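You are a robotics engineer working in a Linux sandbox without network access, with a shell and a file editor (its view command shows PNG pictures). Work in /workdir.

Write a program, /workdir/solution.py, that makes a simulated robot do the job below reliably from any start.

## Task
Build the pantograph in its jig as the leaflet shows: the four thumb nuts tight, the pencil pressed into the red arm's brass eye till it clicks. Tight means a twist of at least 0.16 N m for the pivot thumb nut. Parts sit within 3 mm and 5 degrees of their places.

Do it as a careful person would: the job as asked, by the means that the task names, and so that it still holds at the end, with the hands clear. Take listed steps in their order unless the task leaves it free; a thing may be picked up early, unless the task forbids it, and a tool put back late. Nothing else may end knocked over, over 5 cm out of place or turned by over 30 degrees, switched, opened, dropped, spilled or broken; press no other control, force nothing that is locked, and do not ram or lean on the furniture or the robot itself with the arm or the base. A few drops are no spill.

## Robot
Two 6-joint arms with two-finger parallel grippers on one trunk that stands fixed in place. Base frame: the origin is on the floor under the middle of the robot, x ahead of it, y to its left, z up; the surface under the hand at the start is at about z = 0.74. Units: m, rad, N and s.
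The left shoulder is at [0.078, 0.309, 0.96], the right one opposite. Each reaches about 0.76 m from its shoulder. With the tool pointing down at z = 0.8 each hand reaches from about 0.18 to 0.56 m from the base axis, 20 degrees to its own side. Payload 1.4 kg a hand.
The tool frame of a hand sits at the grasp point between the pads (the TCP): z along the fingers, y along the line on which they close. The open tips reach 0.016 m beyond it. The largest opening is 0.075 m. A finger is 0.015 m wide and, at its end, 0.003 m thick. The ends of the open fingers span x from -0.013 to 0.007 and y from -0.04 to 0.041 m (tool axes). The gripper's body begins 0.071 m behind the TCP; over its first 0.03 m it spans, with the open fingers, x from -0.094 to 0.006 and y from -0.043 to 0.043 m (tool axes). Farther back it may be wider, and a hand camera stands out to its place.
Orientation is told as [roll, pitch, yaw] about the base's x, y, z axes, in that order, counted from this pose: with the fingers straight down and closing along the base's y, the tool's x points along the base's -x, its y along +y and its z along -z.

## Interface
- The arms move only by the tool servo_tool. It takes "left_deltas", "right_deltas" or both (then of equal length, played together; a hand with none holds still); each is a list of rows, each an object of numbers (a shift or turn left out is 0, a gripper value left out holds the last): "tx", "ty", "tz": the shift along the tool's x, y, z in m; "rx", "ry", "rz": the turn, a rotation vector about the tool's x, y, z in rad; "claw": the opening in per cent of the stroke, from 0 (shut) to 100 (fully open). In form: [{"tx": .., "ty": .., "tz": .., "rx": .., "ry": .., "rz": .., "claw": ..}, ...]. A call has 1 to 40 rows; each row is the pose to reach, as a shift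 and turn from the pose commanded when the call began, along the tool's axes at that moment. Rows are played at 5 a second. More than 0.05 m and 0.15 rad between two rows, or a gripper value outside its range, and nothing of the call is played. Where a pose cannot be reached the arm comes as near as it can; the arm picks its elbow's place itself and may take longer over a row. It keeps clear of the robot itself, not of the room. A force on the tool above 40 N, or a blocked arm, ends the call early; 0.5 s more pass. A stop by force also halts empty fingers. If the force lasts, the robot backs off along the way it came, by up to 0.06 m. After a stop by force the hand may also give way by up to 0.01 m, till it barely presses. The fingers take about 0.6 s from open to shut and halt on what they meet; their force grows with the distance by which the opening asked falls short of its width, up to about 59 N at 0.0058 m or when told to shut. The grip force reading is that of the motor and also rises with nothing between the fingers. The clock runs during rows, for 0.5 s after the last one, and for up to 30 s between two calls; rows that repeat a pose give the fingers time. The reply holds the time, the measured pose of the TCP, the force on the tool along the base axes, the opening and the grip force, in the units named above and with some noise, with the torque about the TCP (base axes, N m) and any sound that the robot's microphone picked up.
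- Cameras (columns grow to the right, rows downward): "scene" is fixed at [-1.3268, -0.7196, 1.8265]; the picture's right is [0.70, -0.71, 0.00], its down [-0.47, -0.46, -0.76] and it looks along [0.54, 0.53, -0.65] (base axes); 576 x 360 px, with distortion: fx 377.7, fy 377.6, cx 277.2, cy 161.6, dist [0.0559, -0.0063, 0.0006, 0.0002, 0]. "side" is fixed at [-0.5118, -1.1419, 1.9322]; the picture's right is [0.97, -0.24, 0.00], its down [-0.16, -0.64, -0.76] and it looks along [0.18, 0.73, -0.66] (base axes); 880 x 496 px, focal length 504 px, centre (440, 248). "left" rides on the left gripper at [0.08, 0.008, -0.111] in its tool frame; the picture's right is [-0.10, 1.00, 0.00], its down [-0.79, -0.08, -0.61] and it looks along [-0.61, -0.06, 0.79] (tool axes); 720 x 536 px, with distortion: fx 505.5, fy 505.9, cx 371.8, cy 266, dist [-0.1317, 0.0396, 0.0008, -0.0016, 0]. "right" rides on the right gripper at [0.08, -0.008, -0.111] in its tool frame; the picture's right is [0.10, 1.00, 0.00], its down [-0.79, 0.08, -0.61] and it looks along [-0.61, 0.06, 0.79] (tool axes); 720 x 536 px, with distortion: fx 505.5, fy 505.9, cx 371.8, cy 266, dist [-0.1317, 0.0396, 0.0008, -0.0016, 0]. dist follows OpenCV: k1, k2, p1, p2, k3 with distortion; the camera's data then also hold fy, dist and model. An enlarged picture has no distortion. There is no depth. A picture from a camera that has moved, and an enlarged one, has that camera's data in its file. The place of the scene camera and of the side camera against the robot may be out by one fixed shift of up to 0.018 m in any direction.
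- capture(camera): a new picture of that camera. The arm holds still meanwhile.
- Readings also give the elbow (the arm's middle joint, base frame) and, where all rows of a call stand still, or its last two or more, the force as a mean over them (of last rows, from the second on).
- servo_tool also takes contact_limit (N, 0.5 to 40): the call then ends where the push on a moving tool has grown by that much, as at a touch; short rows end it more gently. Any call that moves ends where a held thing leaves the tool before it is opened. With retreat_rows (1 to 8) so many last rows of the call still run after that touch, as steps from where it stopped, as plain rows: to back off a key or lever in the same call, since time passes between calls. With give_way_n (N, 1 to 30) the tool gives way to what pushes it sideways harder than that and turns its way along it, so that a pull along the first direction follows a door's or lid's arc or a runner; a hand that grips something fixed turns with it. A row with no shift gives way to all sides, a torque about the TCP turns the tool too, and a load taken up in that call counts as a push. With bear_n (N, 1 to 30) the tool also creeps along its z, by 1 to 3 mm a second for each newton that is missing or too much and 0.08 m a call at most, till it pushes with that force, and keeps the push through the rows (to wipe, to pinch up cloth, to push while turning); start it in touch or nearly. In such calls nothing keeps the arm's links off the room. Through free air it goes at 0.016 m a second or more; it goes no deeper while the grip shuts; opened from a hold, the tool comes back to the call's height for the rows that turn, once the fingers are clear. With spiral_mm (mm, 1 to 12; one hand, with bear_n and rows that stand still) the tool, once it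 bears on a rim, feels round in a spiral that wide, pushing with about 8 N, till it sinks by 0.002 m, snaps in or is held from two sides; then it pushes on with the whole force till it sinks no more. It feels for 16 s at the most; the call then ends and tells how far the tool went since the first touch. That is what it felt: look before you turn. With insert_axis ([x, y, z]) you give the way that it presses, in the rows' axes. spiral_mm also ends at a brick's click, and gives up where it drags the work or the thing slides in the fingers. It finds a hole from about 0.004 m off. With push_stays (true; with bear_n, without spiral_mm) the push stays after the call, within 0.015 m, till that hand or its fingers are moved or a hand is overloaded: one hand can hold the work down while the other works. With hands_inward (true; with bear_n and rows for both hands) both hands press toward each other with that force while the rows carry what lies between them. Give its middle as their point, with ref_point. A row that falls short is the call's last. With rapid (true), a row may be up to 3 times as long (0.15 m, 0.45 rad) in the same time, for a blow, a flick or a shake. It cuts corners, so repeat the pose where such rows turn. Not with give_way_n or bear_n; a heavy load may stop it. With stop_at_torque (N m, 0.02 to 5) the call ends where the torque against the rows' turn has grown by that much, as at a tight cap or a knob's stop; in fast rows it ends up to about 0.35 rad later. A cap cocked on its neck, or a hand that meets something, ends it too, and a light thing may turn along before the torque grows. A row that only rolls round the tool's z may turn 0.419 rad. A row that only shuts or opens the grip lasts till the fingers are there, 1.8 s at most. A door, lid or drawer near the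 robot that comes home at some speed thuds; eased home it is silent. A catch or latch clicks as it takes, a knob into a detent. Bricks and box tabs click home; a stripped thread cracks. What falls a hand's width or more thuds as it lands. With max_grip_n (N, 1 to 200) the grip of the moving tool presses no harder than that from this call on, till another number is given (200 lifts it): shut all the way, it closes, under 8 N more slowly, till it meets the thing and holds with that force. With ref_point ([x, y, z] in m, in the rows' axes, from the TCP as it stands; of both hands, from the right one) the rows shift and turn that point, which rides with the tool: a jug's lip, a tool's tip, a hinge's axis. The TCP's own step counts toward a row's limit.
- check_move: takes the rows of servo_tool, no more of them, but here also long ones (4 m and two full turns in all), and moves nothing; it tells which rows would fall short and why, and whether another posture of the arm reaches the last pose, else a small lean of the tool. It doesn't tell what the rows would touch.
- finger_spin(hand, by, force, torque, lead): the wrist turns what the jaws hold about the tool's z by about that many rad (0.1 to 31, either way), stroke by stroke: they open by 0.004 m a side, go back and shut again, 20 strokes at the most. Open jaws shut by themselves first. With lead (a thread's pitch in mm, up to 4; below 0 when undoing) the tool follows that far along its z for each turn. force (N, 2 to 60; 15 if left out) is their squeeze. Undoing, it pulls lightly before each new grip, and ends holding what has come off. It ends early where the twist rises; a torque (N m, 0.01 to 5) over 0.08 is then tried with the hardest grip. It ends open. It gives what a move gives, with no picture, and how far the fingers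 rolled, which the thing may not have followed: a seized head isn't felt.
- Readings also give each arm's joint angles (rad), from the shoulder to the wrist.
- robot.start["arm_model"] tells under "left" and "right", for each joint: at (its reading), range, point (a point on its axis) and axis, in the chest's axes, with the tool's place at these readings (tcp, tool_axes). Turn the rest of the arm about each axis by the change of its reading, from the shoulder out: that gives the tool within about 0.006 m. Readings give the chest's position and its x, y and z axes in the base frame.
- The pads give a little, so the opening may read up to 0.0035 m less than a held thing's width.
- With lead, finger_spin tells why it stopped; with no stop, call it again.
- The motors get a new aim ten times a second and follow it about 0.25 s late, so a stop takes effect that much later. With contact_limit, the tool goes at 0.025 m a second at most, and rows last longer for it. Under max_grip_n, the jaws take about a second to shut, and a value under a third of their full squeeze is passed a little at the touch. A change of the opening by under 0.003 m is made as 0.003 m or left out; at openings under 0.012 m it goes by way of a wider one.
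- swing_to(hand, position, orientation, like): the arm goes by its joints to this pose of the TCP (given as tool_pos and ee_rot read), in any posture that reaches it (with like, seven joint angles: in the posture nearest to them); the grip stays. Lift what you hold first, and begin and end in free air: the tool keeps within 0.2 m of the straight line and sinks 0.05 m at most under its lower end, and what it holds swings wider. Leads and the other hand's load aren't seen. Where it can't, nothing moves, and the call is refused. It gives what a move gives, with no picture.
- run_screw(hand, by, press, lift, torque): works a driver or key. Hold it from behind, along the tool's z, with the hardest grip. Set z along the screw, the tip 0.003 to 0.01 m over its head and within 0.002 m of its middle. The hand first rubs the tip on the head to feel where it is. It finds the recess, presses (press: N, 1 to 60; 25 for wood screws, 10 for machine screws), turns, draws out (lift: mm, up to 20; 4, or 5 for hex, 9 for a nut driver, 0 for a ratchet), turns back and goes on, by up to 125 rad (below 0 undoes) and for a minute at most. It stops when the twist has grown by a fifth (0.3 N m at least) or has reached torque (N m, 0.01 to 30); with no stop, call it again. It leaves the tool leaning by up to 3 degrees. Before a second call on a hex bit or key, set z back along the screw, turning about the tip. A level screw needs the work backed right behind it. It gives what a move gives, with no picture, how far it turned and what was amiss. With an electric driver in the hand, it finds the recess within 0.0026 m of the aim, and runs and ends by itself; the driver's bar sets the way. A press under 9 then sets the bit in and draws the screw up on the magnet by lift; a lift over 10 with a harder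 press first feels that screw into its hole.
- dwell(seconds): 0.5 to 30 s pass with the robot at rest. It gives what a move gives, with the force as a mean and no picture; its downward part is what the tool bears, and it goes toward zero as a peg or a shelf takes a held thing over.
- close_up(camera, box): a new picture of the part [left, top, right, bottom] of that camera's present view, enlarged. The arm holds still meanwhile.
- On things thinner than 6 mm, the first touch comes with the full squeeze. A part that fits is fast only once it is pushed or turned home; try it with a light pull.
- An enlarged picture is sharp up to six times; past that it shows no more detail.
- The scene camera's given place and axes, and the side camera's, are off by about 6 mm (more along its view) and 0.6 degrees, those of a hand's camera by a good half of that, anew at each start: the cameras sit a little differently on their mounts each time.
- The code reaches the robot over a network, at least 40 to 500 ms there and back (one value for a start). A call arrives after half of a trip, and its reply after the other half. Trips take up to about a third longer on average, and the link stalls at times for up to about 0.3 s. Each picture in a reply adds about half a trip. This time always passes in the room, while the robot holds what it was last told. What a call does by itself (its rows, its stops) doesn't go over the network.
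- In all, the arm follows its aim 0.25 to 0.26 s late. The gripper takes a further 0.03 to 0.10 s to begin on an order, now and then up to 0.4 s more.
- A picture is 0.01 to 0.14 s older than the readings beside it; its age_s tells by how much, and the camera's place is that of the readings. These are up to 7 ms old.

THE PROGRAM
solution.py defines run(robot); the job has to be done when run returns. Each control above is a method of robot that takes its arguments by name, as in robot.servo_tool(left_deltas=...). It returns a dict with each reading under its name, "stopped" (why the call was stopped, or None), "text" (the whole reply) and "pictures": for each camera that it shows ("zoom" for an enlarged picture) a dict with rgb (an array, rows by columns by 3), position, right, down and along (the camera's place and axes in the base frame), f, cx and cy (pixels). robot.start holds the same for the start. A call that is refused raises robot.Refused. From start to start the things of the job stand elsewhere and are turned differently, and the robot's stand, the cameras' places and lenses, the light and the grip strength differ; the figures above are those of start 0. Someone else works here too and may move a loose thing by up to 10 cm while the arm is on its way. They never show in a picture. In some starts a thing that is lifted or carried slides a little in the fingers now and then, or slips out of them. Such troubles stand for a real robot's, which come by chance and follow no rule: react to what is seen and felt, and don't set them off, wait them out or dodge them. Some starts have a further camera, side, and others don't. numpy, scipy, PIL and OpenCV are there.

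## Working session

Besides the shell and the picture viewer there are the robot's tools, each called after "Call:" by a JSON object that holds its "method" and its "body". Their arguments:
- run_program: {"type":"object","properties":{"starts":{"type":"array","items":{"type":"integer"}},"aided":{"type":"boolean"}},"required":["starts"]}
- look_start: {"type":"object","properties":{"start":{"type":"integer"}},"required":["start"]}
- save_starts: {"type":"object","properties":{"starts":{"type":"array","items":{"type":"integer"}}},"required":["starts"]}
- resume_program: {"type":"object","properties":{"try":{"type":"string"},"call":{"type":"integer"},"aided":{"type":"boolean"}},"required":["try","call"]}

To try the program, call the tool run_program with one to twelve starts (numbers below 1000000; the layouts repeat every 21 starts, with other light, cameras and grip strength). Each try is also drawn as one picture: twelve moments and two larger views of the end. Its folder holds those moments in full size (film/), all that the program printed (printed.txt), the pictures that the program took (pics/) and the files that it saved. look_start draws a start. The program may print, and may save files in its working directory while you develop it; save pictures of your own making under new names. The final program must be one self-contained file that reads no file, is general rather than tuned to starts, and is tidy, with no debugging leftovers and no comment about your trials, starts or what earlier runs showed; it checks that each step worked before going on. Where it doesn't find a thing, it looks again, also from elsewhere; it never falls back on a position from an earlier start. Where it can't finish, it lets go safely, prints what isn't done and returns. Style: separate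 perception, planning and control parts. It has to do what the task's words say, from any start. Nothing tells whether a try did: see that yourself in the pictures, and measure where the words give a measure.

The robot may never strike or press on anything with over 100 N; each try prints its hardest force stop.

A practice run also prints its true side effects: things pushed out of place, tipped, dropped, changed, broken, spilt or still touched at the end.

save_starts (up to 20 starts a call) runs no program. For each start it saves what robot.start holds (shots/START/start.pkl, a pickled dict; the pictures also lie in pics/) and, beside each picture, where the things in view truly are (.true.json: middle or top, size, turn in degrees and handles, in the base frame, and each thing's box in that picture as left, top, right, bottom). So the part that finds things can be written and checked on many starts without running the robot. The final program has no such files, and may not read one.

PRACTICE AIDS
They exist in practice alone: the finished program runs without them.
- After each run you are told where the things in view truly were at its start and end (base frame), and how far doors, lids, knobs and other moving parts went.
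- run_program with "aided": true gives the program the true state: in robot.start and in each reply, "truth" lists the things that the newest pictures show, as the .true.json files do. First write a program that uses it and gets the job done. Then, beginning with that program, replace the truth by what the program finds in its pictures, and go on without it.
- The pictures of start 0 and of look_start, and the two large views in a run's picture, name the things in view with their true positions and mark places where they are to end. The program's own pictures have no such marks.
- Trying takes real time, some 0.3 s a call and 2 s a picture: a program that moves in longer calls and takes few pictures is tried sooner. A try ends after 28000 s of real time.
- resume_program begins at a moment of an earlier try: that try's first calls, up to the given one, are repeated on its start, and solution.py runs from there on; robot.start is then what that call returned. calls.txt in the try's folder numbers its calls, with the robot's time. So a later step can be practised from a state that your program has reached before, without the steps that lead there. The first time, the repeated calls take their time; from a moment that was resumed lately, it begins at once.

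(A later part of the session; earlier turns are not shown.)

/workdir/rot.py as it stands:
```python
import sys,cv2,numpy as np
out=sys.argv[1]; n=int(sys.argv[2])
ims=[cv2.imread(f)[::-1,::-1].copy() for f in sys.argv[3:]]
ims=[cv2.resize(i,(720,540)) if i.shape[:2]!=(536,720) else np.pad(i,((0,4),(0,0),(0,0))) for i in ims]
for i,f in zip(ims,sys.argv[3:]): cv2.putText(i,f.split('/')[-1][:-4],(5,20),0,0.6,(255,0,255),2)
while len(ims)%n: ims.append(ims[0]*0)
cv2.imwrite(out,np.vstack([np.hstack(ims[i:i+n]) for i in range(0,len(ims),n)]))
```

Call:
{"method": "run_program", "body": {"starts": [2]}}

```text
start 2: the program ran to its end; ended at 51 s after 35 calls; force stops 0; side effects: none; picture: runs/006_start2/film.png
truly, at the start (base frame, m): pivot post middle [0.759, -0.074, 0.767], turned -139.0 degrees; tracer post middle [0.423, -0.196, 0.749], turned 96.0 degrees; pivot post middle [0.65, -0.066, 0.767], turned -115.0 degrees; pivot post middle [0.592, -0.122, 0.767], turned 155.0 degrees; anchor block middle [0.4, -0.285, 0.763], turned -13.0 degrees; anchor arm middle [0.466, 0.417, 0.759], turned 156.0 degrees; link arm middle [0.482, 0.453, 0.759], turned 156.0 degrees; pencil arm middle [0.498, 0.49, 0.759], turned 156.0 degrees; link arm middle [0.514, 0.527, 0.759], turned 156.0 degrees; pivot thumb nut middle [0.335, 0.046, 0.747], turned -175.0 degrees; pivot thumb nut middle [0.676, -0.265, 0.747], turned -5.0 degrees; pivot thumb nut middle [0.351, -0.163, 0.747], turned 162.0 degrees; pivot thumb nut middle [0.341, -0.044, 0.747], turned -148.0 degrees; pantograph pencil middle [0.494, -0.315, 0.783], turned -65.0 degrees; pencil stand middle [0.494, -0.315, 0.762], turned -65.0 degrees; arm rest middle [0.49, 0.472,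 0.748], turned -114.0 degrees
truly, at the end (base frame, m): pivot post middle [0.759, -0.074, 0.767], turned -139.0 degrees; tracer post middle [0.423, -0.196, 0.749], turned 96.0 degrees; pivot post middle [0.65, -0.066, 0.767], turned -115.0 degrees; pivot post middle [0.592, -0.122, 0.767], turned 155.0 degrees; anchor block middle [0.4, -0.285, 0.763], turned -13.0 degrees; anchor arm middle [0.466, 0.417, 0.759], turned 156.0 degrees; link arm middle [0.482, 0.453, 0.759], turned 156.0 degrees; pencil arm middle [0.498, 0.49, 0.759], turned 156.0 degrees; link arm middle [0.514, 0.527, 0.759], turned 156.0 degrees; pivot thumb nut middle [0.335, 0.046, 0.747], turned -175.0 degrees; pivot thumb nut middle [0.676, -0.265, 0.747], turned -5.0 degrees; pivot thumb nut middle [0.351, -0.163, 0.747], turned 162.0 degrees; pivot thumb nut middle [0.341, -0.044, 0.747], turned -148.0 degrees; pantograph pencil middle [0.494, -0.315, 0.783], turned -65.0 degrees; post holder middle [0.565, -0.205, 0.749], turned -90.0 degrees; pencil stand middle [0.494, -0.315, 0.762], turned -65.0 degrees
/workdir/runs/006_start2 True
(array([-1.5,  4. ,  2.7]), array([-0.69, -0.17, -0.4 ])) [-4.9  1.2 -1.7]
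(array([-38.5,  18.9, -12.6]), array([-1.09, -1.03, -0.12])) [-4.6  2.2 -2.5]
(array([-37. ,  21. , -21.5]), array([-0.11,  1.32,  0.  ])) [ 4.4 -1.2  0.8]
(array([-42.8,  12.4, -12.1]), array([-0.75, -0.91,  0.64])) [-4.4  1.8 -0.9]
(array([-38. ,  18.8, -23.3]), array([ 0.18,  1.5 , -0.24])) [ 4.9 -1.4  1.8]
(array([-45.3,  16.7, -10.9]), array([-0.5 ,  0.51,  0.77])) [-4.1  2.4 -0.6]
(array([-37. ,  16.6, -21.6]), array([0.74, 1.09, 0.51])) [ 3.1 -0.6 -0.8]
(array([-41.3,  13.8, -26.6]), array([-0.12,  1.72,  0.4 ])) [ 0.3 -0.5 -1.7]
(array([-5.3, -1. ,  1.3]), array([-0.18,  0.8 ,  0.57])) [-3.5 -1.2 -1.5]
(array([-42.6,  22.1, -13.7]), array([ 0.81, -0.3 ,  1.57]))
```

```bash
cd /workdir; p=runs/006_start2/pics; ls $p | grep png | tr '\n' ' '; f=($(ls $p/*.png | tail -n +5)); python3 rot.py m1.png 2 ${f[@]:0:8};  python3 rot.py m2.png 2 ${f[@]:8:6}; python3 rot.py m3.png 2 ${f[@]:14:6}
```

```text
000_left.png 000_right.png 000_scene.png 000_side.png 002_left.png 004_left.png 007_left.png 009_left.png 012_left.png 014_left.png 017_left.png 019_left.png 022_right.png 023_zoom.png 024_zoom.png 025_zoom.png 026_zoom.png 027_zoom.png 032_left.png 035_right.png 036_left.png 039_right.png 040_left.png 042_left.png 
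```

View /workdir/m1.png

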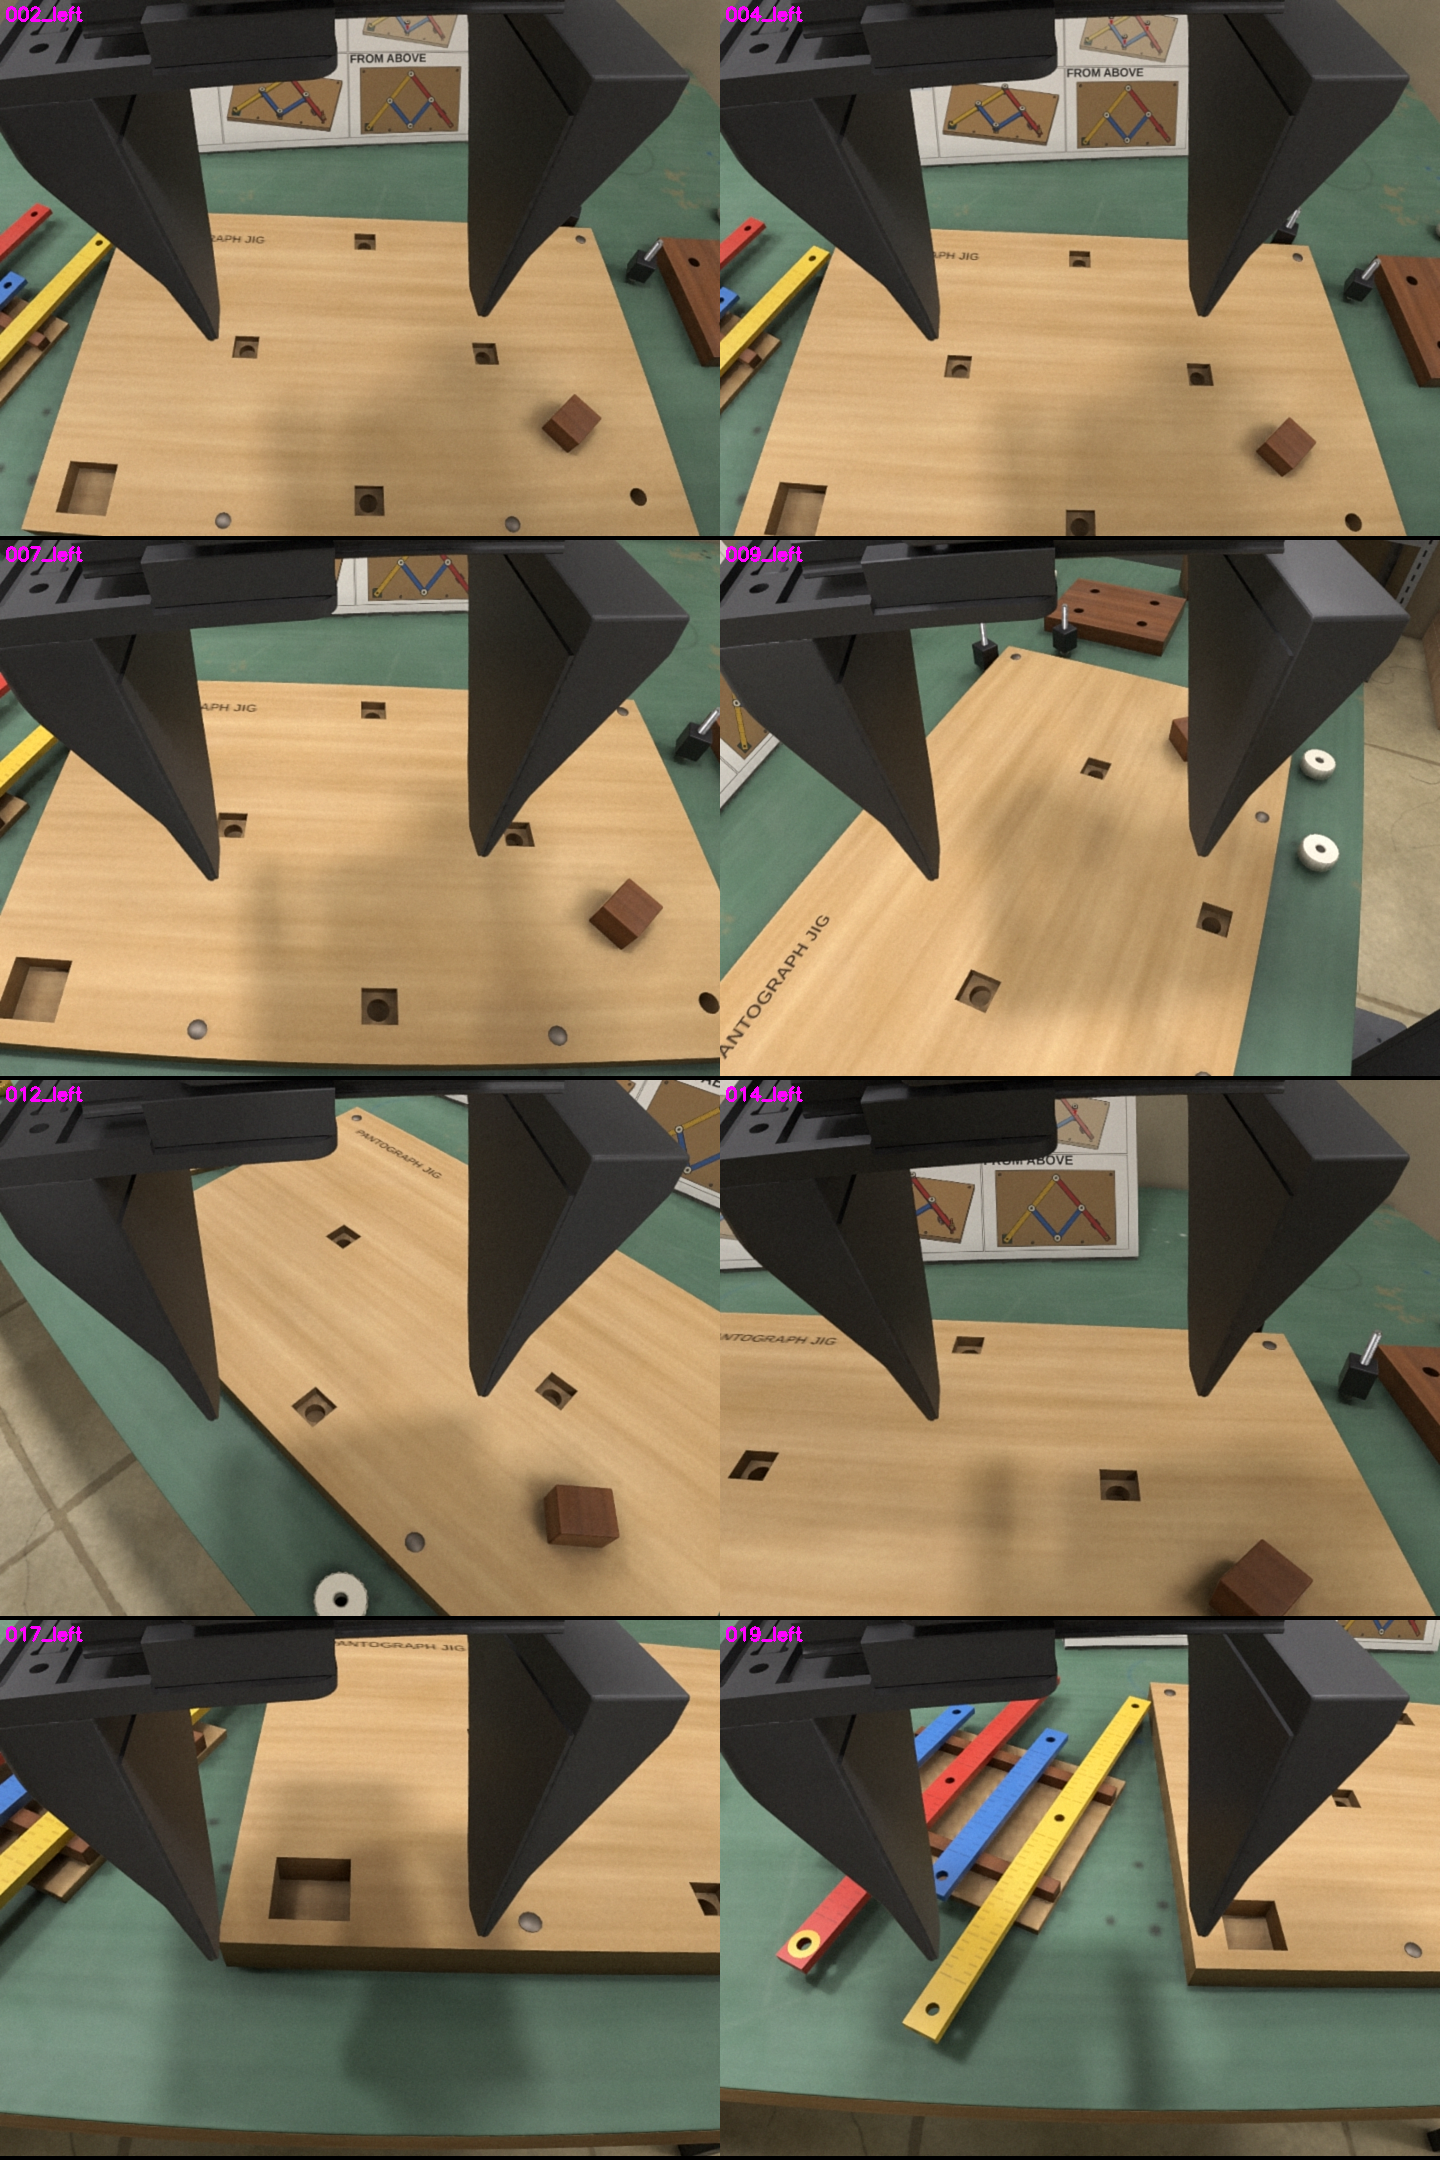

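View /workdir/m2.png

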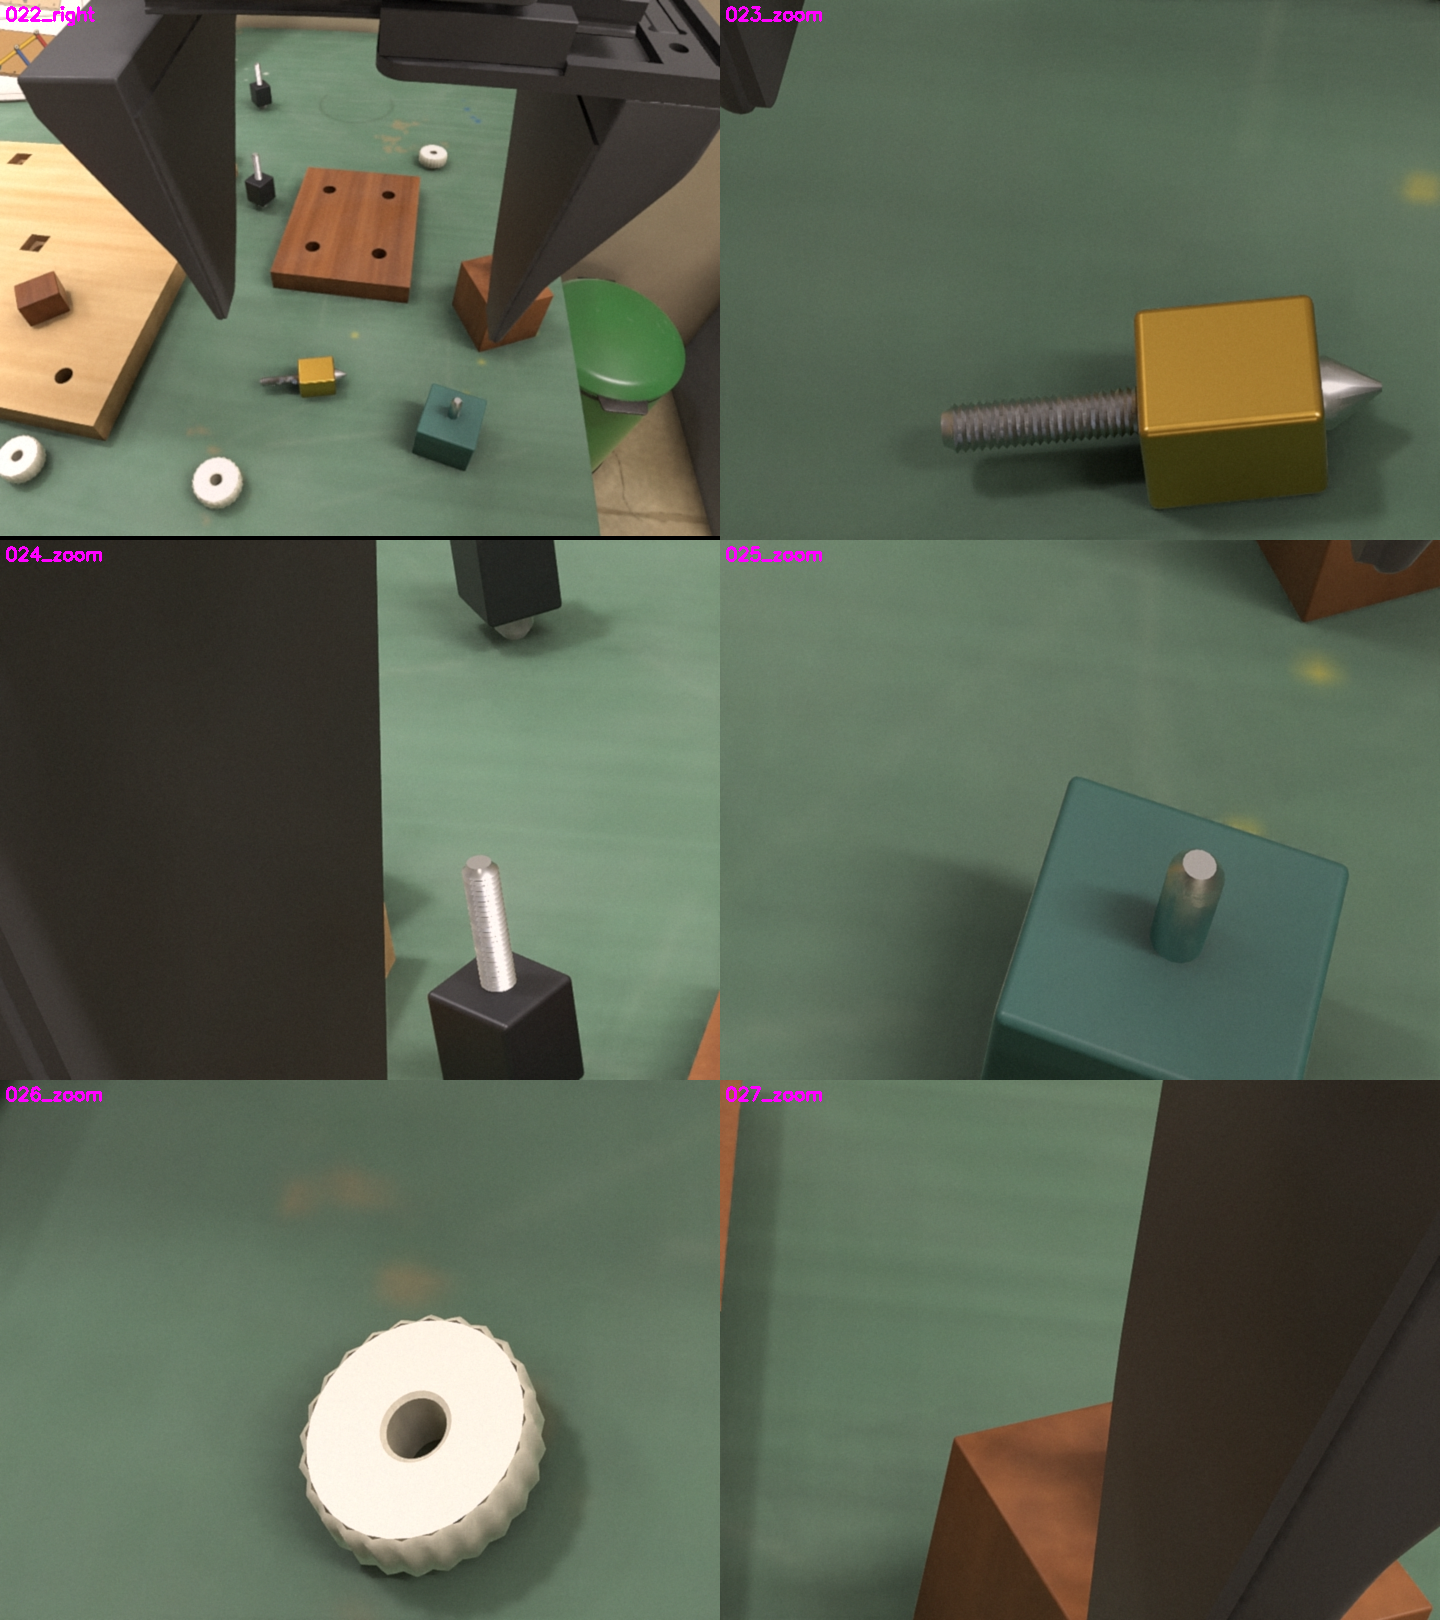

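View /workdir/m3.png

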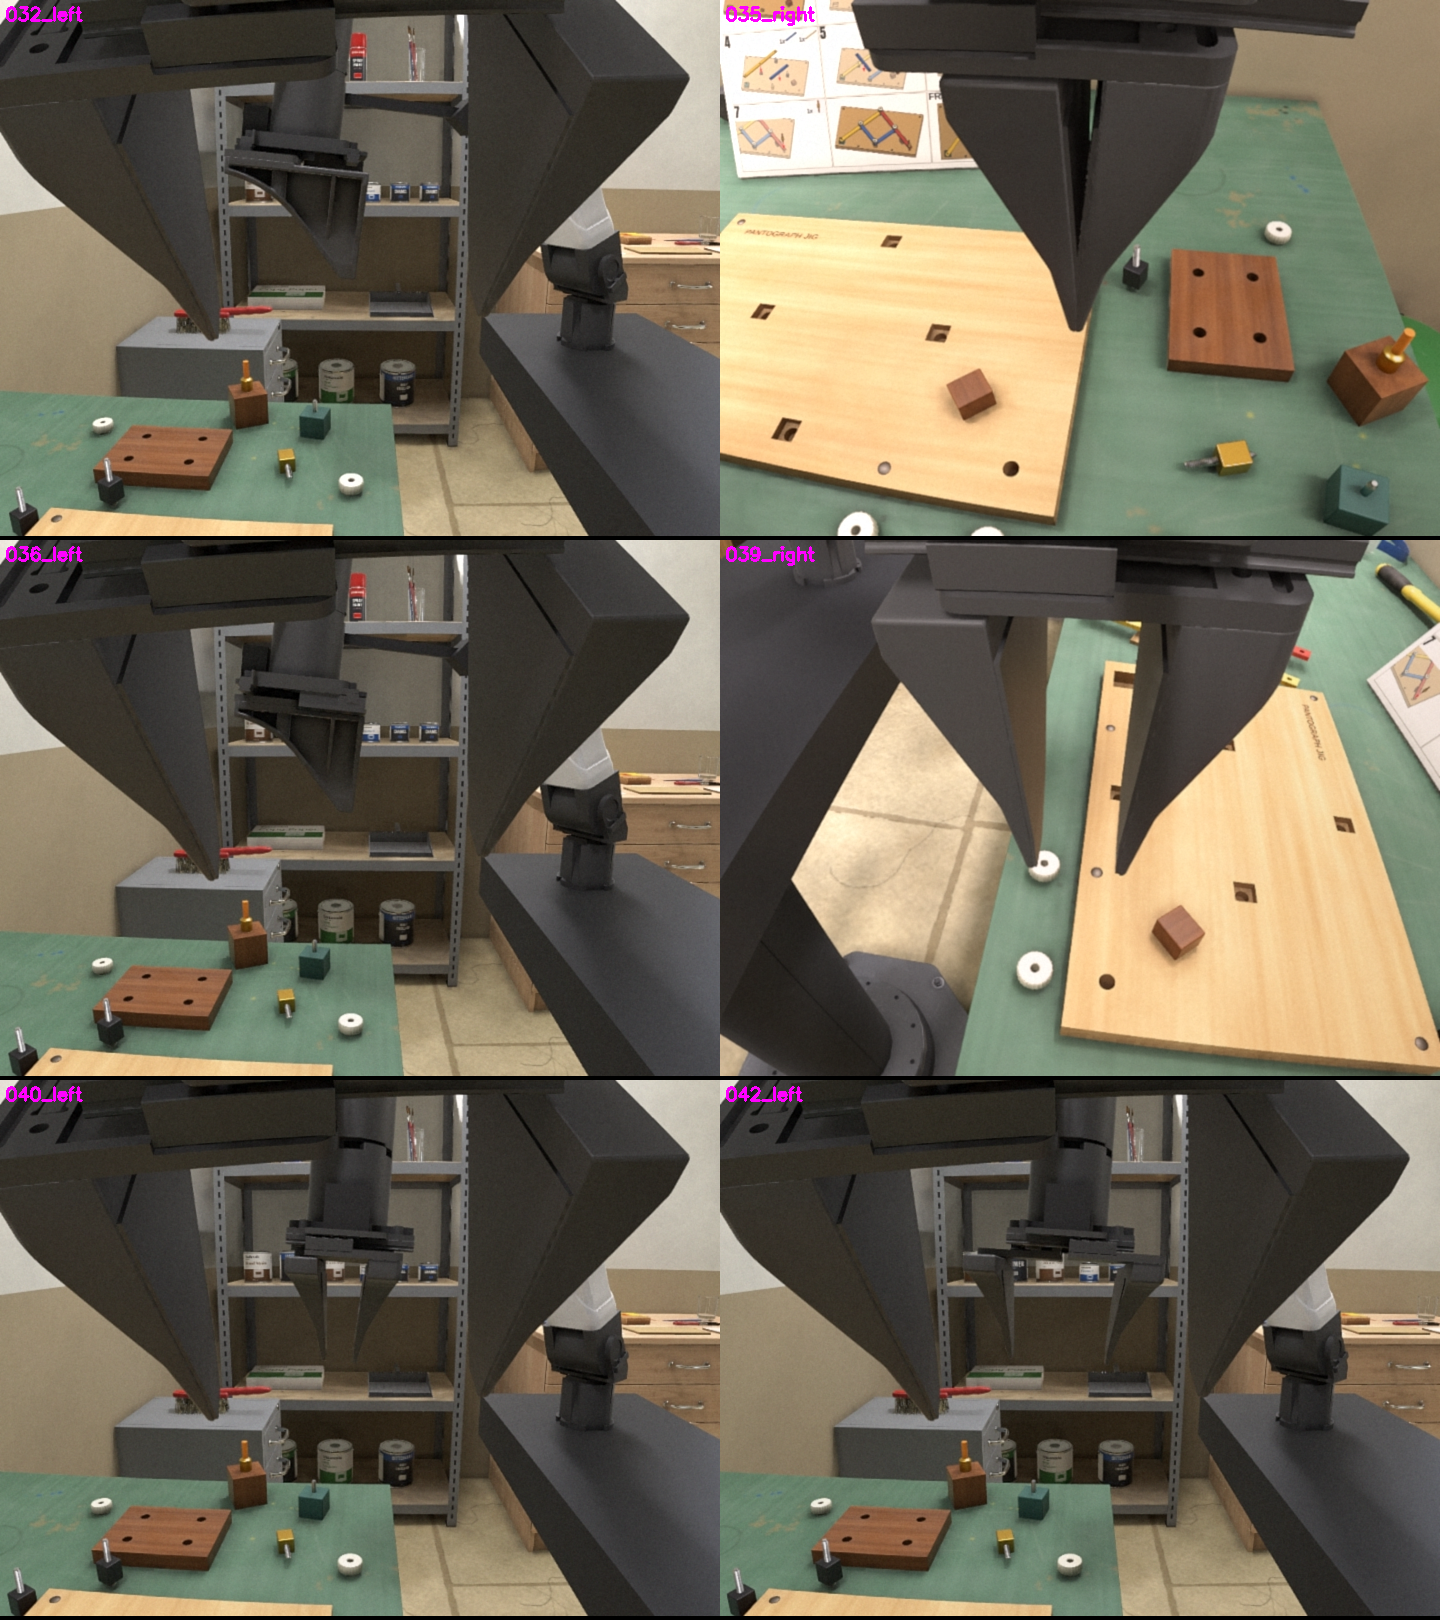

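```bash
cd /workdir; cat > dev/geo.py <<'E'
import numpy as np, cv2, pickle
from scipy.spatial.transform import Rotation as Rot
from scipy.optimize import least_squares
from scipy.ndimage import map_coordinates, gaussian_filter1d
def ex(v): return Rot.from_rotvec(v).as_matrix()
def rv(R): return Rot.from_matrix(R).as_rotvec()
class Pic:
    def __init__(s,p):
        s.rgb=p['rgb']; s.f=p['f']; s.fy=p.get('fy',p['f']); s.cx=p['cx']; s.cy=p['cy']; s.d=np.array(p.get('dist',[0]*5),float)
        R=np.stack([p['right'],p['down'],p['along']],1); u,_,vt=np.linalg.svd(R); s.R=u@vt; s.t=np.array(p['position'])
        s.img=cv2.GaussianBlur(s.rgb.astype(np.float32),(0,0),0.7)
    def pix(s,X):
        x=X[...,0]/X[...,2]; y=X[...,1]/X[...,2]; r2=x*x+y*y; k1,k2,p1,p2,k3=s.d
        g=1+r2*(k1+r2*(k2+r2*k3))
        return np.stack([s.cx+s.f*(x*g+2*p1*x*y+p2*(r2+2*x*x)), s.cy+s.fy*(y*g+p1*(r2+2*y*y)+2*p2*x*y)],-1)
    def rays(s,uv):
        K=np.array([[s.f,0,s.cx],[0,s.fy,s.cy],[0,0,1.]])
        n=cv2.undistortPointsIter(np.array(uv,float).reshape(-1,1,2),K,s.d,None,None,(3,30,1e-9)).reshape(-1,2)
        return np.c_[n,np.ones(len(n))]
    def plane(s,uv,z):
        d=s.rays(uv)@s.R.T; return s.t+d*((z-s.t[2])/d[:,2])[:,None]
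    def edge(s,uv,n,w):
        k=np.arange(-w,w+.01,.5); P=uv[:,None]+n[:,None]*k[None,:,None]
        v=cv2.remap(s.img,P[...,0].astype(np.float32),P[...,1].astype(np.float32),cv2.INTER_LINEAR,borderMode=cv2.BORDER_REPLICATE)
        g=np.linalg.norm(np.gradient(v,axis=1),axis=2)
        i=np.clip((g*np.exp(-(k/w)**2*.7)).argmax(1),1,len(k)-2); a=np.arange(len(i))
        # centroid of the peak
        m=np.maximum(g-g[a,i][:,None]*.5,0)*(abs(k[None]-k[i][:,None])<=2)
        off=(m*k).sum(1)/(m.sum(1)+1e-9)
        return off,g[a,i],v
E
cat > dev/jigfit0.py <<'E'
import sys; sys.path.insert(0,'dev')
from geo import *
L=pickle.load(open('runs/006_start2/log.pkl','rb'))
P=[Pic(e['pic']) for e in L if e['kind']=='pic']
def uv(l): return [(719-x,535-y) for x,y in l]
p=P[0]
names='T L R F A P s1 s2 s3 s4 cFR cNL'.split()
X=p.plane(uv([(369,501),(246,347),(485,353),(365,242),(87,489),(638,497),(223,520),(512,523),(581,239),(581,239),(591,228),(22,528)]),0.758)
for n,x in zip(names,X): print(n,np.round(x-X[0],4))
print(X[0])
E
python3 dev/jigfit0.py
```

```text
T [0. 0. 0.]
L [0.1194 0.0781 0.    ]
R [ 0.0965 -0.101   0.    ]
F [ 0.2149 -0.0245  0.    ]
A [0.0213 0.1827 0.    ]
P [-0.0209 -0.176   0.    ]
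s1 [-0.0035  0.0921  0.    ]
s2 [-0.0242 -0.0874  0.    ]
s3 [ 0.2007 -0.222   0.    ]
s4 [ 0.2007 -0.222   0.    ]
cFR [ 0.2131 -0.2374  0.    ]
cNL [-0.0013  0.2217  0.    ]
[0.39114156 0.13839143 0.758     ]
```

```bash
cd /workdir; cat > dev/jigfit1.py <<'E'
import sys; sys.path.insert(0,'dev')
from geo import *
L=pickle.load(open('runs/006_start2/log.pkl','rb'))
P=[Pic(e['pic']) for e in L if e['kind']=='pic']
P=[P[i] for i in (0,1,2,3,4,5,6,7,8,15,17)]
par=dict(a=.18,h=.10725,s=.0195,S=.0335,x0=-.025,x1=.24,y0=-.212,y1=.218,rp=.0055,rs=.005,sx=-.0137,sy=.09,fx=.226,fy0=-.198,fy1=.204,bx=.0413,by=-.145,bl=.024,bw=.024,bh=.018,th=.018)
def seg(a,b,n):
    a=np.array(a,float);b=np.array(b,float);t=np.linspace(.15,.85,n)[:,None] if n<10 else np.linspace(.02,.98,n)[:,None]
    return a+(b-a)*t,np.tile((b-a)/np.linalg.norm(b-a),(n,1))
def poly(c,n): return [seg(c[i],c[(i+1)%len(c)],n) for i in range(len(c))]
def sq(x,y,s,z=0,n=5): return poly([(x-s/2,y-s/2,z),(x+s/2,y-s/2,z),(x+s/2,y+s/2,z),(x-s/2,y+s/2,z)],n)
def circ(x,y,r,z=0,n=10):
    a=np.arange(n)*2*np.pi/n; return [(np.c_[x+r*np.cos(a),y+r*np.sin(a),z+0*a],np.c_[-np.sin(a),np.cos(a),0*a])]
def model(q):
    a=q['a'];h=np.sqrt(.14**2-a*a/4)
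    E=sq(0,0,q['s'])+sq(h,a/2,q['s'])+sq(h,-a/2,q['s'])+sq(2*h,0,q['s'])+sq(0,a,q['S'])+circ(0,-a,q['rp'])
    E+=poly([(q['x0'],q['y0'],0),(q['x1'],q['y0'],0),(q['x1'],q['y1'],0),(q['x0'],q['y1'],0)],25)
    E+=circ(q['sx'],q['sy'],q['rs'])+circ(q['sx'],-q['sy'],q['rs'])+circ(q['fx'],q['fy0'],q['rs'])+circ(q['fx'],q['fy1'],q['rs'])
    u=np.array([h,a/2,0])/.14; v=np.array([-u[1],u[0],0]); c=np.array([q['bx'],q['by'],q['bh']])
    E+=poly([c+i*u*q['bl']/2+j*v*q['bw']/2 for i,j in((-1,-1),(1,-1),(1,1),(-1,1))],5)
    return np.vstack([e[0] for e in E]),np.vstack([e[1] for e in E])
Rj=ex([0,0,-0.117]); tj=np.array([.391,.1384,.758])
poses=[]
def uvf(l): return np.array([(719-x,535-y) for x,y in l],float)
h=.10725
pts=dict(T=(0,0,0),L=(h,.09,0),R=(h,-.09,0),F=(2*h,0,0),A=(0,.18,0),P=(0,-.18,0),s1=(-.0137,.09,0),s2=(-.0137,-.09,0),s3=(.226,-.198,0),s4=(.226,.204,0))
for p in P:
    R=p.R.T@Rj; t=p.R.T@(tj-p.t); poses.append(np.r_[rv(R),t])
poses=np.array(poses)
keys=[k for k in par if k not in('h','th')]
def mask(p):
    g=p.rgb.astype(float); sat=(g.max(2)-g.min(2)); m=(sat<14)&(g.max(2)<120)
    m=cv2.morphologyEx(m.astype(np.uint8),cv2.MORPH_OPEN,np.ones((13,13)))
    return cv2.dilate(m,np.ones((13,13)))
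M=[mask(p) for p in P]
for it,w in enumerate([22,16,10,8,6,5,4,3,3,2.5]):
    X,T=model(par); obs=[]
    for p,m,po in zip(P,M,poses):
        Xc=X@ex(po[:3]).T+po[3:]; u=p.pix(Xc); d=p.pix((X+T*1e-4)@ex(po[:3]).T+po[3:])-u; d/=np.linalg.norm(d,axis=1)[:,None]; n=np.c_[-d[:,1],d[:,0]]
        ok=(u[:,0]>5)&(u[:,0]<715)&(u[:,1]>5)&(u[:,1]<530)&(np.hypot(Xc[:,0],Xc[:,1])<Xc[:,2]*1.2); i=np.where(ok)[0]; i=i[m[u[i,1].astype(int),u[i,0].astype(int)]==0]
        off,g,_=p.edge(u[i],n[i],w); k=g>4; obs.append((i[k],u[i][k]+n[i][k]*off[k,None],n[i][k]))
    free=it>=3
    def res(x):
        q=dict(par); 
        if free: q.update(zip(keys,x[len(P)*6:]))
        X,_=model(q); r=[]
        for j,(p,(i,o,n)) in enumerate(zip(P,obs)):
            po=x[j*6:j*6+6]; r.append(((p.pix(X[i]@ex(po[:3]).T+po[3:])-o)*n).sum(1))
        return np.concatenate(r)
    s=least_squares(res,np.r_[poses.ravel(),[par[k] for k in keys] if free else []],loss='cauchy',f_scale=w/6,x_scale=.01,max_nfev=15)
    poses=s.x[:len(P)*6].reshape(-1,6)
    if free: par.update(zip(keys,s.x[len(P)*6:]))
    print(w,np.median(abs(s.fun)))
print({k:round(v*1000,2) for k,v in par.items()})
ims=[]
for p,po in zip(P,poses):
    R=ex(po[:3]); print('jig in read frame',np.round(p.R@po[3:]+p.t,4),np.round(np.degrees(rv(p.R@R)),2))
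    im=p.rgb.copy()
    for u in p.pix(model(par)[0]@R.T+po[3:]):
        if abs(u).max()<2000: cv2.circle(im,(int(u[0]*16),int(u[1]*16)),12,(255,0,255),-1,16,4)
    ims.append(im[::-1,::-1,::-1])
cv2.imwrite('m1.png',np.vstack([np.hstack([ims[i] for i in r]) for r in((2,3),(6,9))]))
pickle.dump((par,poses),open('dev/jig1.pkl','wb'))
E
python3 dev/jigfit1.py
```

```text
22 1.863820879176427
16 1.3878621574303718
10 1.0800925769294243
8 0.39602236604333263
6 0.11699093142029199
5 0.1288019187013856
4 0.10190408875973596
3 0.09784276085862656
3 0.09917270254034506
2.5 0.09423873393331933
{'a': np.float64(180.06), 'h': 107.25, 's': np.float64(18.31), 'S': np.float64(32.57), 'x0': np.float64(-27.86), 'x1': np.float64(242.35), 'y0': np.float64(-215.17), 'y1': np.float64(215.21), 'rp': np.float64(5.75), 'rs': np.float64(5.0), 'sx': np.float64(-14.69), 'sy': np.float64(90.1), 'fx': np.float64(227.41), 'fy0': np.float64(-200.28), 'fy1': np.float64(200.38), 'bx': np.float64(46.46), 'by': np.float64(-141.27), 'bl': np.float64(28.99), 'bw': np.float64(27.47), 'bh': np.float64(19.23), 'th': 18.0}
jig in read frame [0.3912 0.1386 0.76  ] [ 1.97 -0.39 -6.37]
jig in read frame [0.3918 0.1403 0.7602] [ 2.02 -0.43 -6.33]
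jig in read frame [0.3915 0.1354 0.761 ] [ 1.79 -0.57 -6.42]
jig in read frame [0.3902 0.1427 0.7592] [ 2.21 -0.41 -6.12]
jig in read frame [0.3979 0.1274 0.7632] [ 1.38 -0.85 -6.44]
jig in read frame [0.4015 0.1407 0.7648] [ 3.34 -0.97 -5.64]
jig in read frame [0.3931 0.1453 0.7563] [ 2.13 -3.91 -6.76]
jig in read frame [0.4792 0.1117 0.7452] [-0.33  3.2  -6.71]
jig in read frame [0.3897 0.1487 0.7151] [-4.66 -2.59 -5.87]
jig in read frame [0.3967 0.14   0.716 ] [ 4.79 -4.17 -6.76]
jig in read frame [0.4035 0.1855 0.7361] [ 1.51  0.62 -6.82]
```

View /workdir/m1.png

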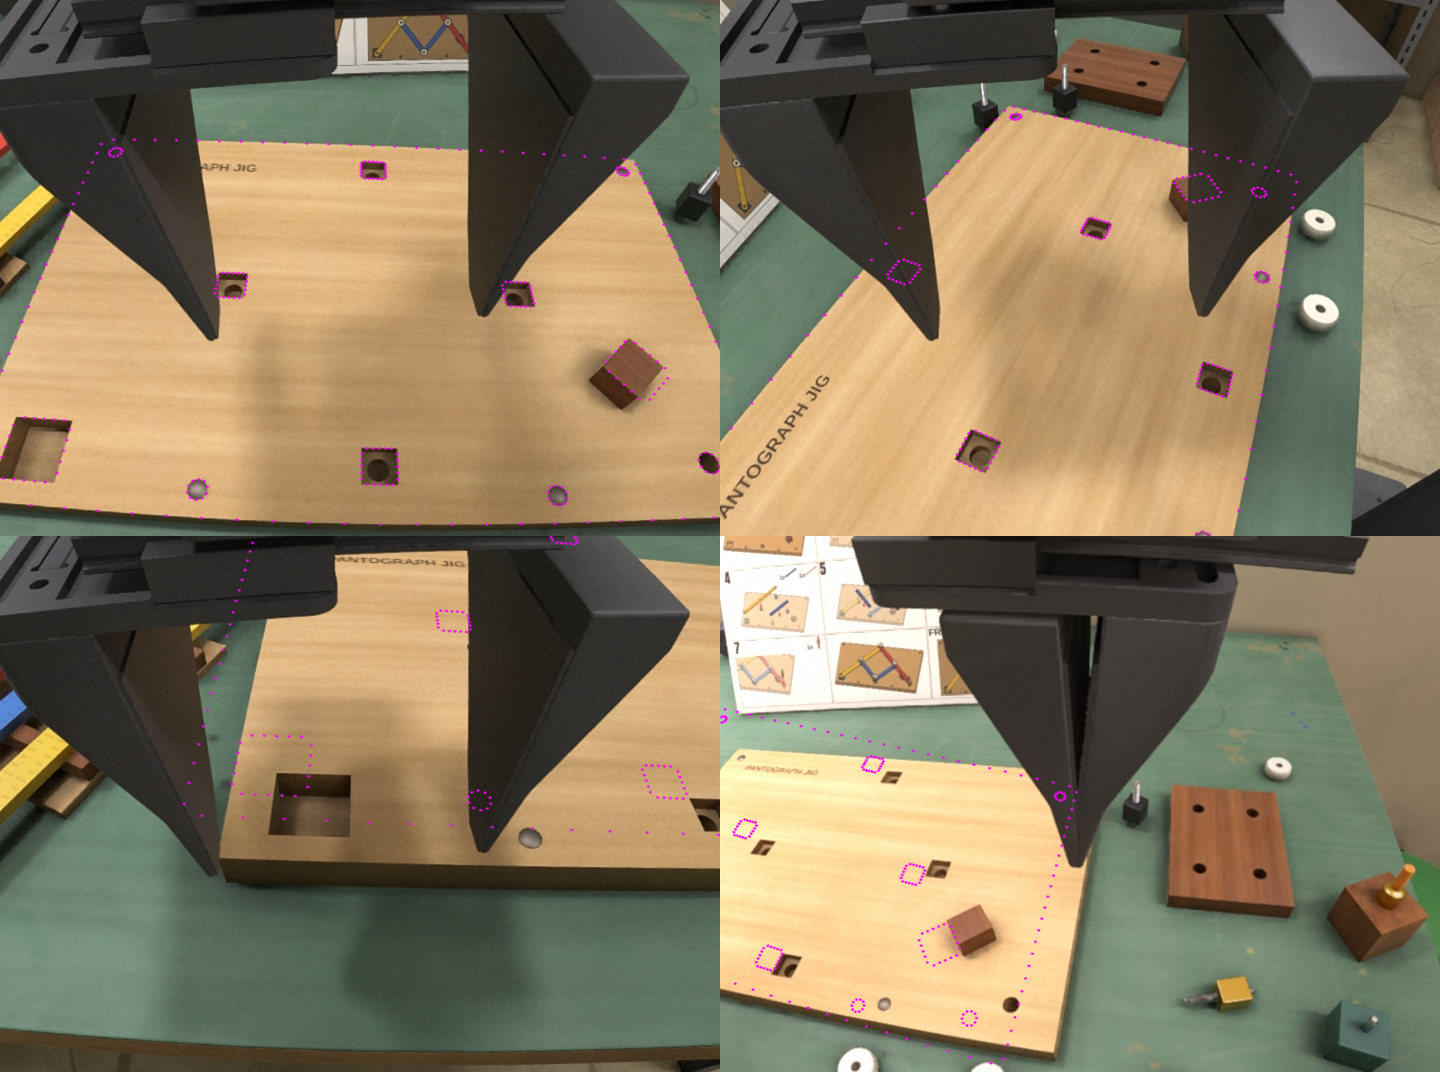

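```bash
cd /workdir; python3 - <<'E'
import pickle,numpy as np
from scipy.spatial.transform import Rotation as Rot
np.set_printoptions(precision=4,suppress=True,linewidth=150)
for s in (0,2,7,17):
  d=pickle.load(open(f'shots/{s}/start.pkl','rb'))
  for h in('left','right'):
    m=d['arm_model'][h]; at=np.array(m['at']); P=np.array(m['point']); A=np.array(m['axis'])
    # undo joints to zero
    R=np.eye(3); t=np.zeros(3); P0=[];A0=[]
    for i in range(7):
        if i==2: continue
        p=R@P[i]+t; a=R@A[i]; a/=np.linalg.norm(a); P0.append(p);A0.append(a)
        Q=Rot.from_rotvec(-a*(at[i]-(np.pi/2 if i==5 else 0))).as_matrix(); R=Q@R; t=Q@(t-p)+p
    if s in(0,17): print(s,h,'\n',np.c_[P0,A0]); 
    print(R@np.array(m['tcp'])+t,(R@np.array(m['tool_axes']).T).T.ravel())
    p=d['pictures'][h]; Rt=Rot.from_euler('xyz',d[h+'_ee_rot']).as_matrix()@np.diag([-1,1,-1])
    print('  cam',Rt.T@(p['position']-d[h+'_tool_pos']),Rt.T@p['right'],Rt.T@p['along'],p['f'],p['cx'],p['cy'],p['dist'])
E
```

```text
0 left 
 [[ 0.06    0.3    -0.0409  0.      0.     -1.    ]
 [ 0.08    0.3     0.      0.      1.      0.    ]
 [ 0.08    0.2999  0.264   0.      1.      0.    ]
 [ 0.02    0.3     0.509   0.      1.     -0.    ]
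 [-0.0195  0.3     0.5831 -1.      0.     -0.    ]
 [ 0.0201  0.3     0.6183  0.0001 -0.0001 -1.    ]]
[0.064  0.3001 0.7493] [ 1.0001  0.      0.      0.      1.      0.     -0.0001  0.0001  1.    ]
  cam [ 0.0802  0.0076 -0.111 ] [-0.0973  0.9952 -0.0015] [-0.6089 -0.0584  0.791 ] 505.5 371.8 266.0 [-0.1317  0.0396  0.0008 -0.0016  0.    ]
0 right 
 [[ 0.06   -0.3    -0.0409  0.      0.      1.    ]
 [ 0.08   -0.3    -0.     -0.      1.      0.    ]
 [ 0.08   -0.3     0.264  -0.      1.     -0.    ]
 [ 0.0201 -0.3     0.509  -0.      1.     -0.    ]
 [-0.0195 -0.3     0.5829  1.      0.      0.0001]
 [ 0.02   -0.3     0.6183 -0.0001 -0.0001  1.    ]]
[ 0.064  -0.3     0.7492] [ 1.     -0.      0.0001 -0.      1.      0.     -0.0001 -0.0001  1.    ]
  cam [ 0.0813 -0.0075 -0.1106] [0.0982 0.9952 0.0001] [-0.6084  0.0599  0.7914] 505.5 371.8 266.0 [-0.1317  0.0396  0.0008 -0.0016  0.    ]
[0.064  0.3    0.7493] [ 1.      0.0001  0.     -0.0001  1.      0.0001  0.     -0.0001  1.    ]
  cam [ 0.0806  0.0079 -0.1107] [-0.0972  0.9954 -0.0012] [-0.609  -0.0585  0.7911] 505.5 371.8 266.0 [-0.1317  0.0396  0.0008 -0.0016  0.    ]
[ 0.064  -0.3     0.7493] [ 1.      0.      0.0001 -0.      1.      0.     -0.     -0.      1.    ]
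  cam [ 0.079  -0.008  -0.1104] [0.0966 0.9953 0.0004] [-0.6094  0.0588  0.7907] 505.5 371.8 266.0 [-0.1317  0.0396  0.0008 -0.0016  0.    ]
[0.064  0.2999 0.7493] [ 1.     -0.0002  0.      0.0001  1.      0.0001 -0.     -0.0001  1.    ]
  cam [ 0.0805  0.0077 -0.1107] [-0.097   0.9952  0.0011] [-0.608  -0.0602  0.7917] 505.5 371.8 266.0 [-0.1317  0.0396  0.0008 -0.0016  0.    ]
[ 0.0639 -0.3     0.7492] [ 1.      0.0001  0.     -0.      1.      0.0001 -0.     -0.      1.    ]
  cam [ 0.0805 -0.007  -0.1106] [0.0991 0.9951 0.0005] [-0.6091  0.0602  0.7908] 505.5 371.8 266.0 [-0.1317  0.0396  0.0008 -0.0016  0.    ]
17 left 
 [[ 0.06    0.3    -0.0409  0.      0.     -1.    ]
 [ 0.08    0.3    -0.     -0.      1.      0.    ]
 [ 0.08    0.3     0.264  -0.      1.     -0.    ]
 [ 0.02    0.3     0.509  -0.      1.     -0.    ]
 [-0.0195  0.3     0.583  -1.     -0.0001  0.    ]
 [ 0.02    0.3     0.6183 -0.     -0.     -1.    ]]
[0.0639 0.3    0.7493] [ 1.      0.0001  0.     -0.      1.     -0.      0.      0.      1.    ]
  cam [ 0.0807  0.008  -0.1105] [-0.0973  0.9953 -0.    ] [-0.6083 -0.0594  0.7915] 505.5 371.8 266.0 [-0.1317  0.0396  0.0008 -0.0016  0.    ]
17 right 
 [[ 0.06   -0.3    -0.0409  0.      0.      1.    ]
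 [ 0.08   -0.3    -0.     -0.      1.      0.    ]
 [ 0.08   -0.3     0.264  -0.      1.      0.    ]
 [ 0.02   -0.3     0.509  -0.      1.      0.    ]
 [-0.0196 -0.3     0.583   1.      0.      0.    ]
 [ 0.02   -0.3     0.6183 -0.0001  0.0001  1.    ]]
[ 0.0639 -0.3     0.7493] [ 1.     -0.0001  0.0001 -0.      1.     -0.     -0.0001  0.0001  1.    ]
  cam [ 0.0794 -0.0069 -0.1108] [0.0977 0.9952 0.0003] [-0.6085  0.0595  0.7914] 505.5 371.8 266.0 [-0.1317  0.0396  0.0008 -0.0016  0.    ]
```

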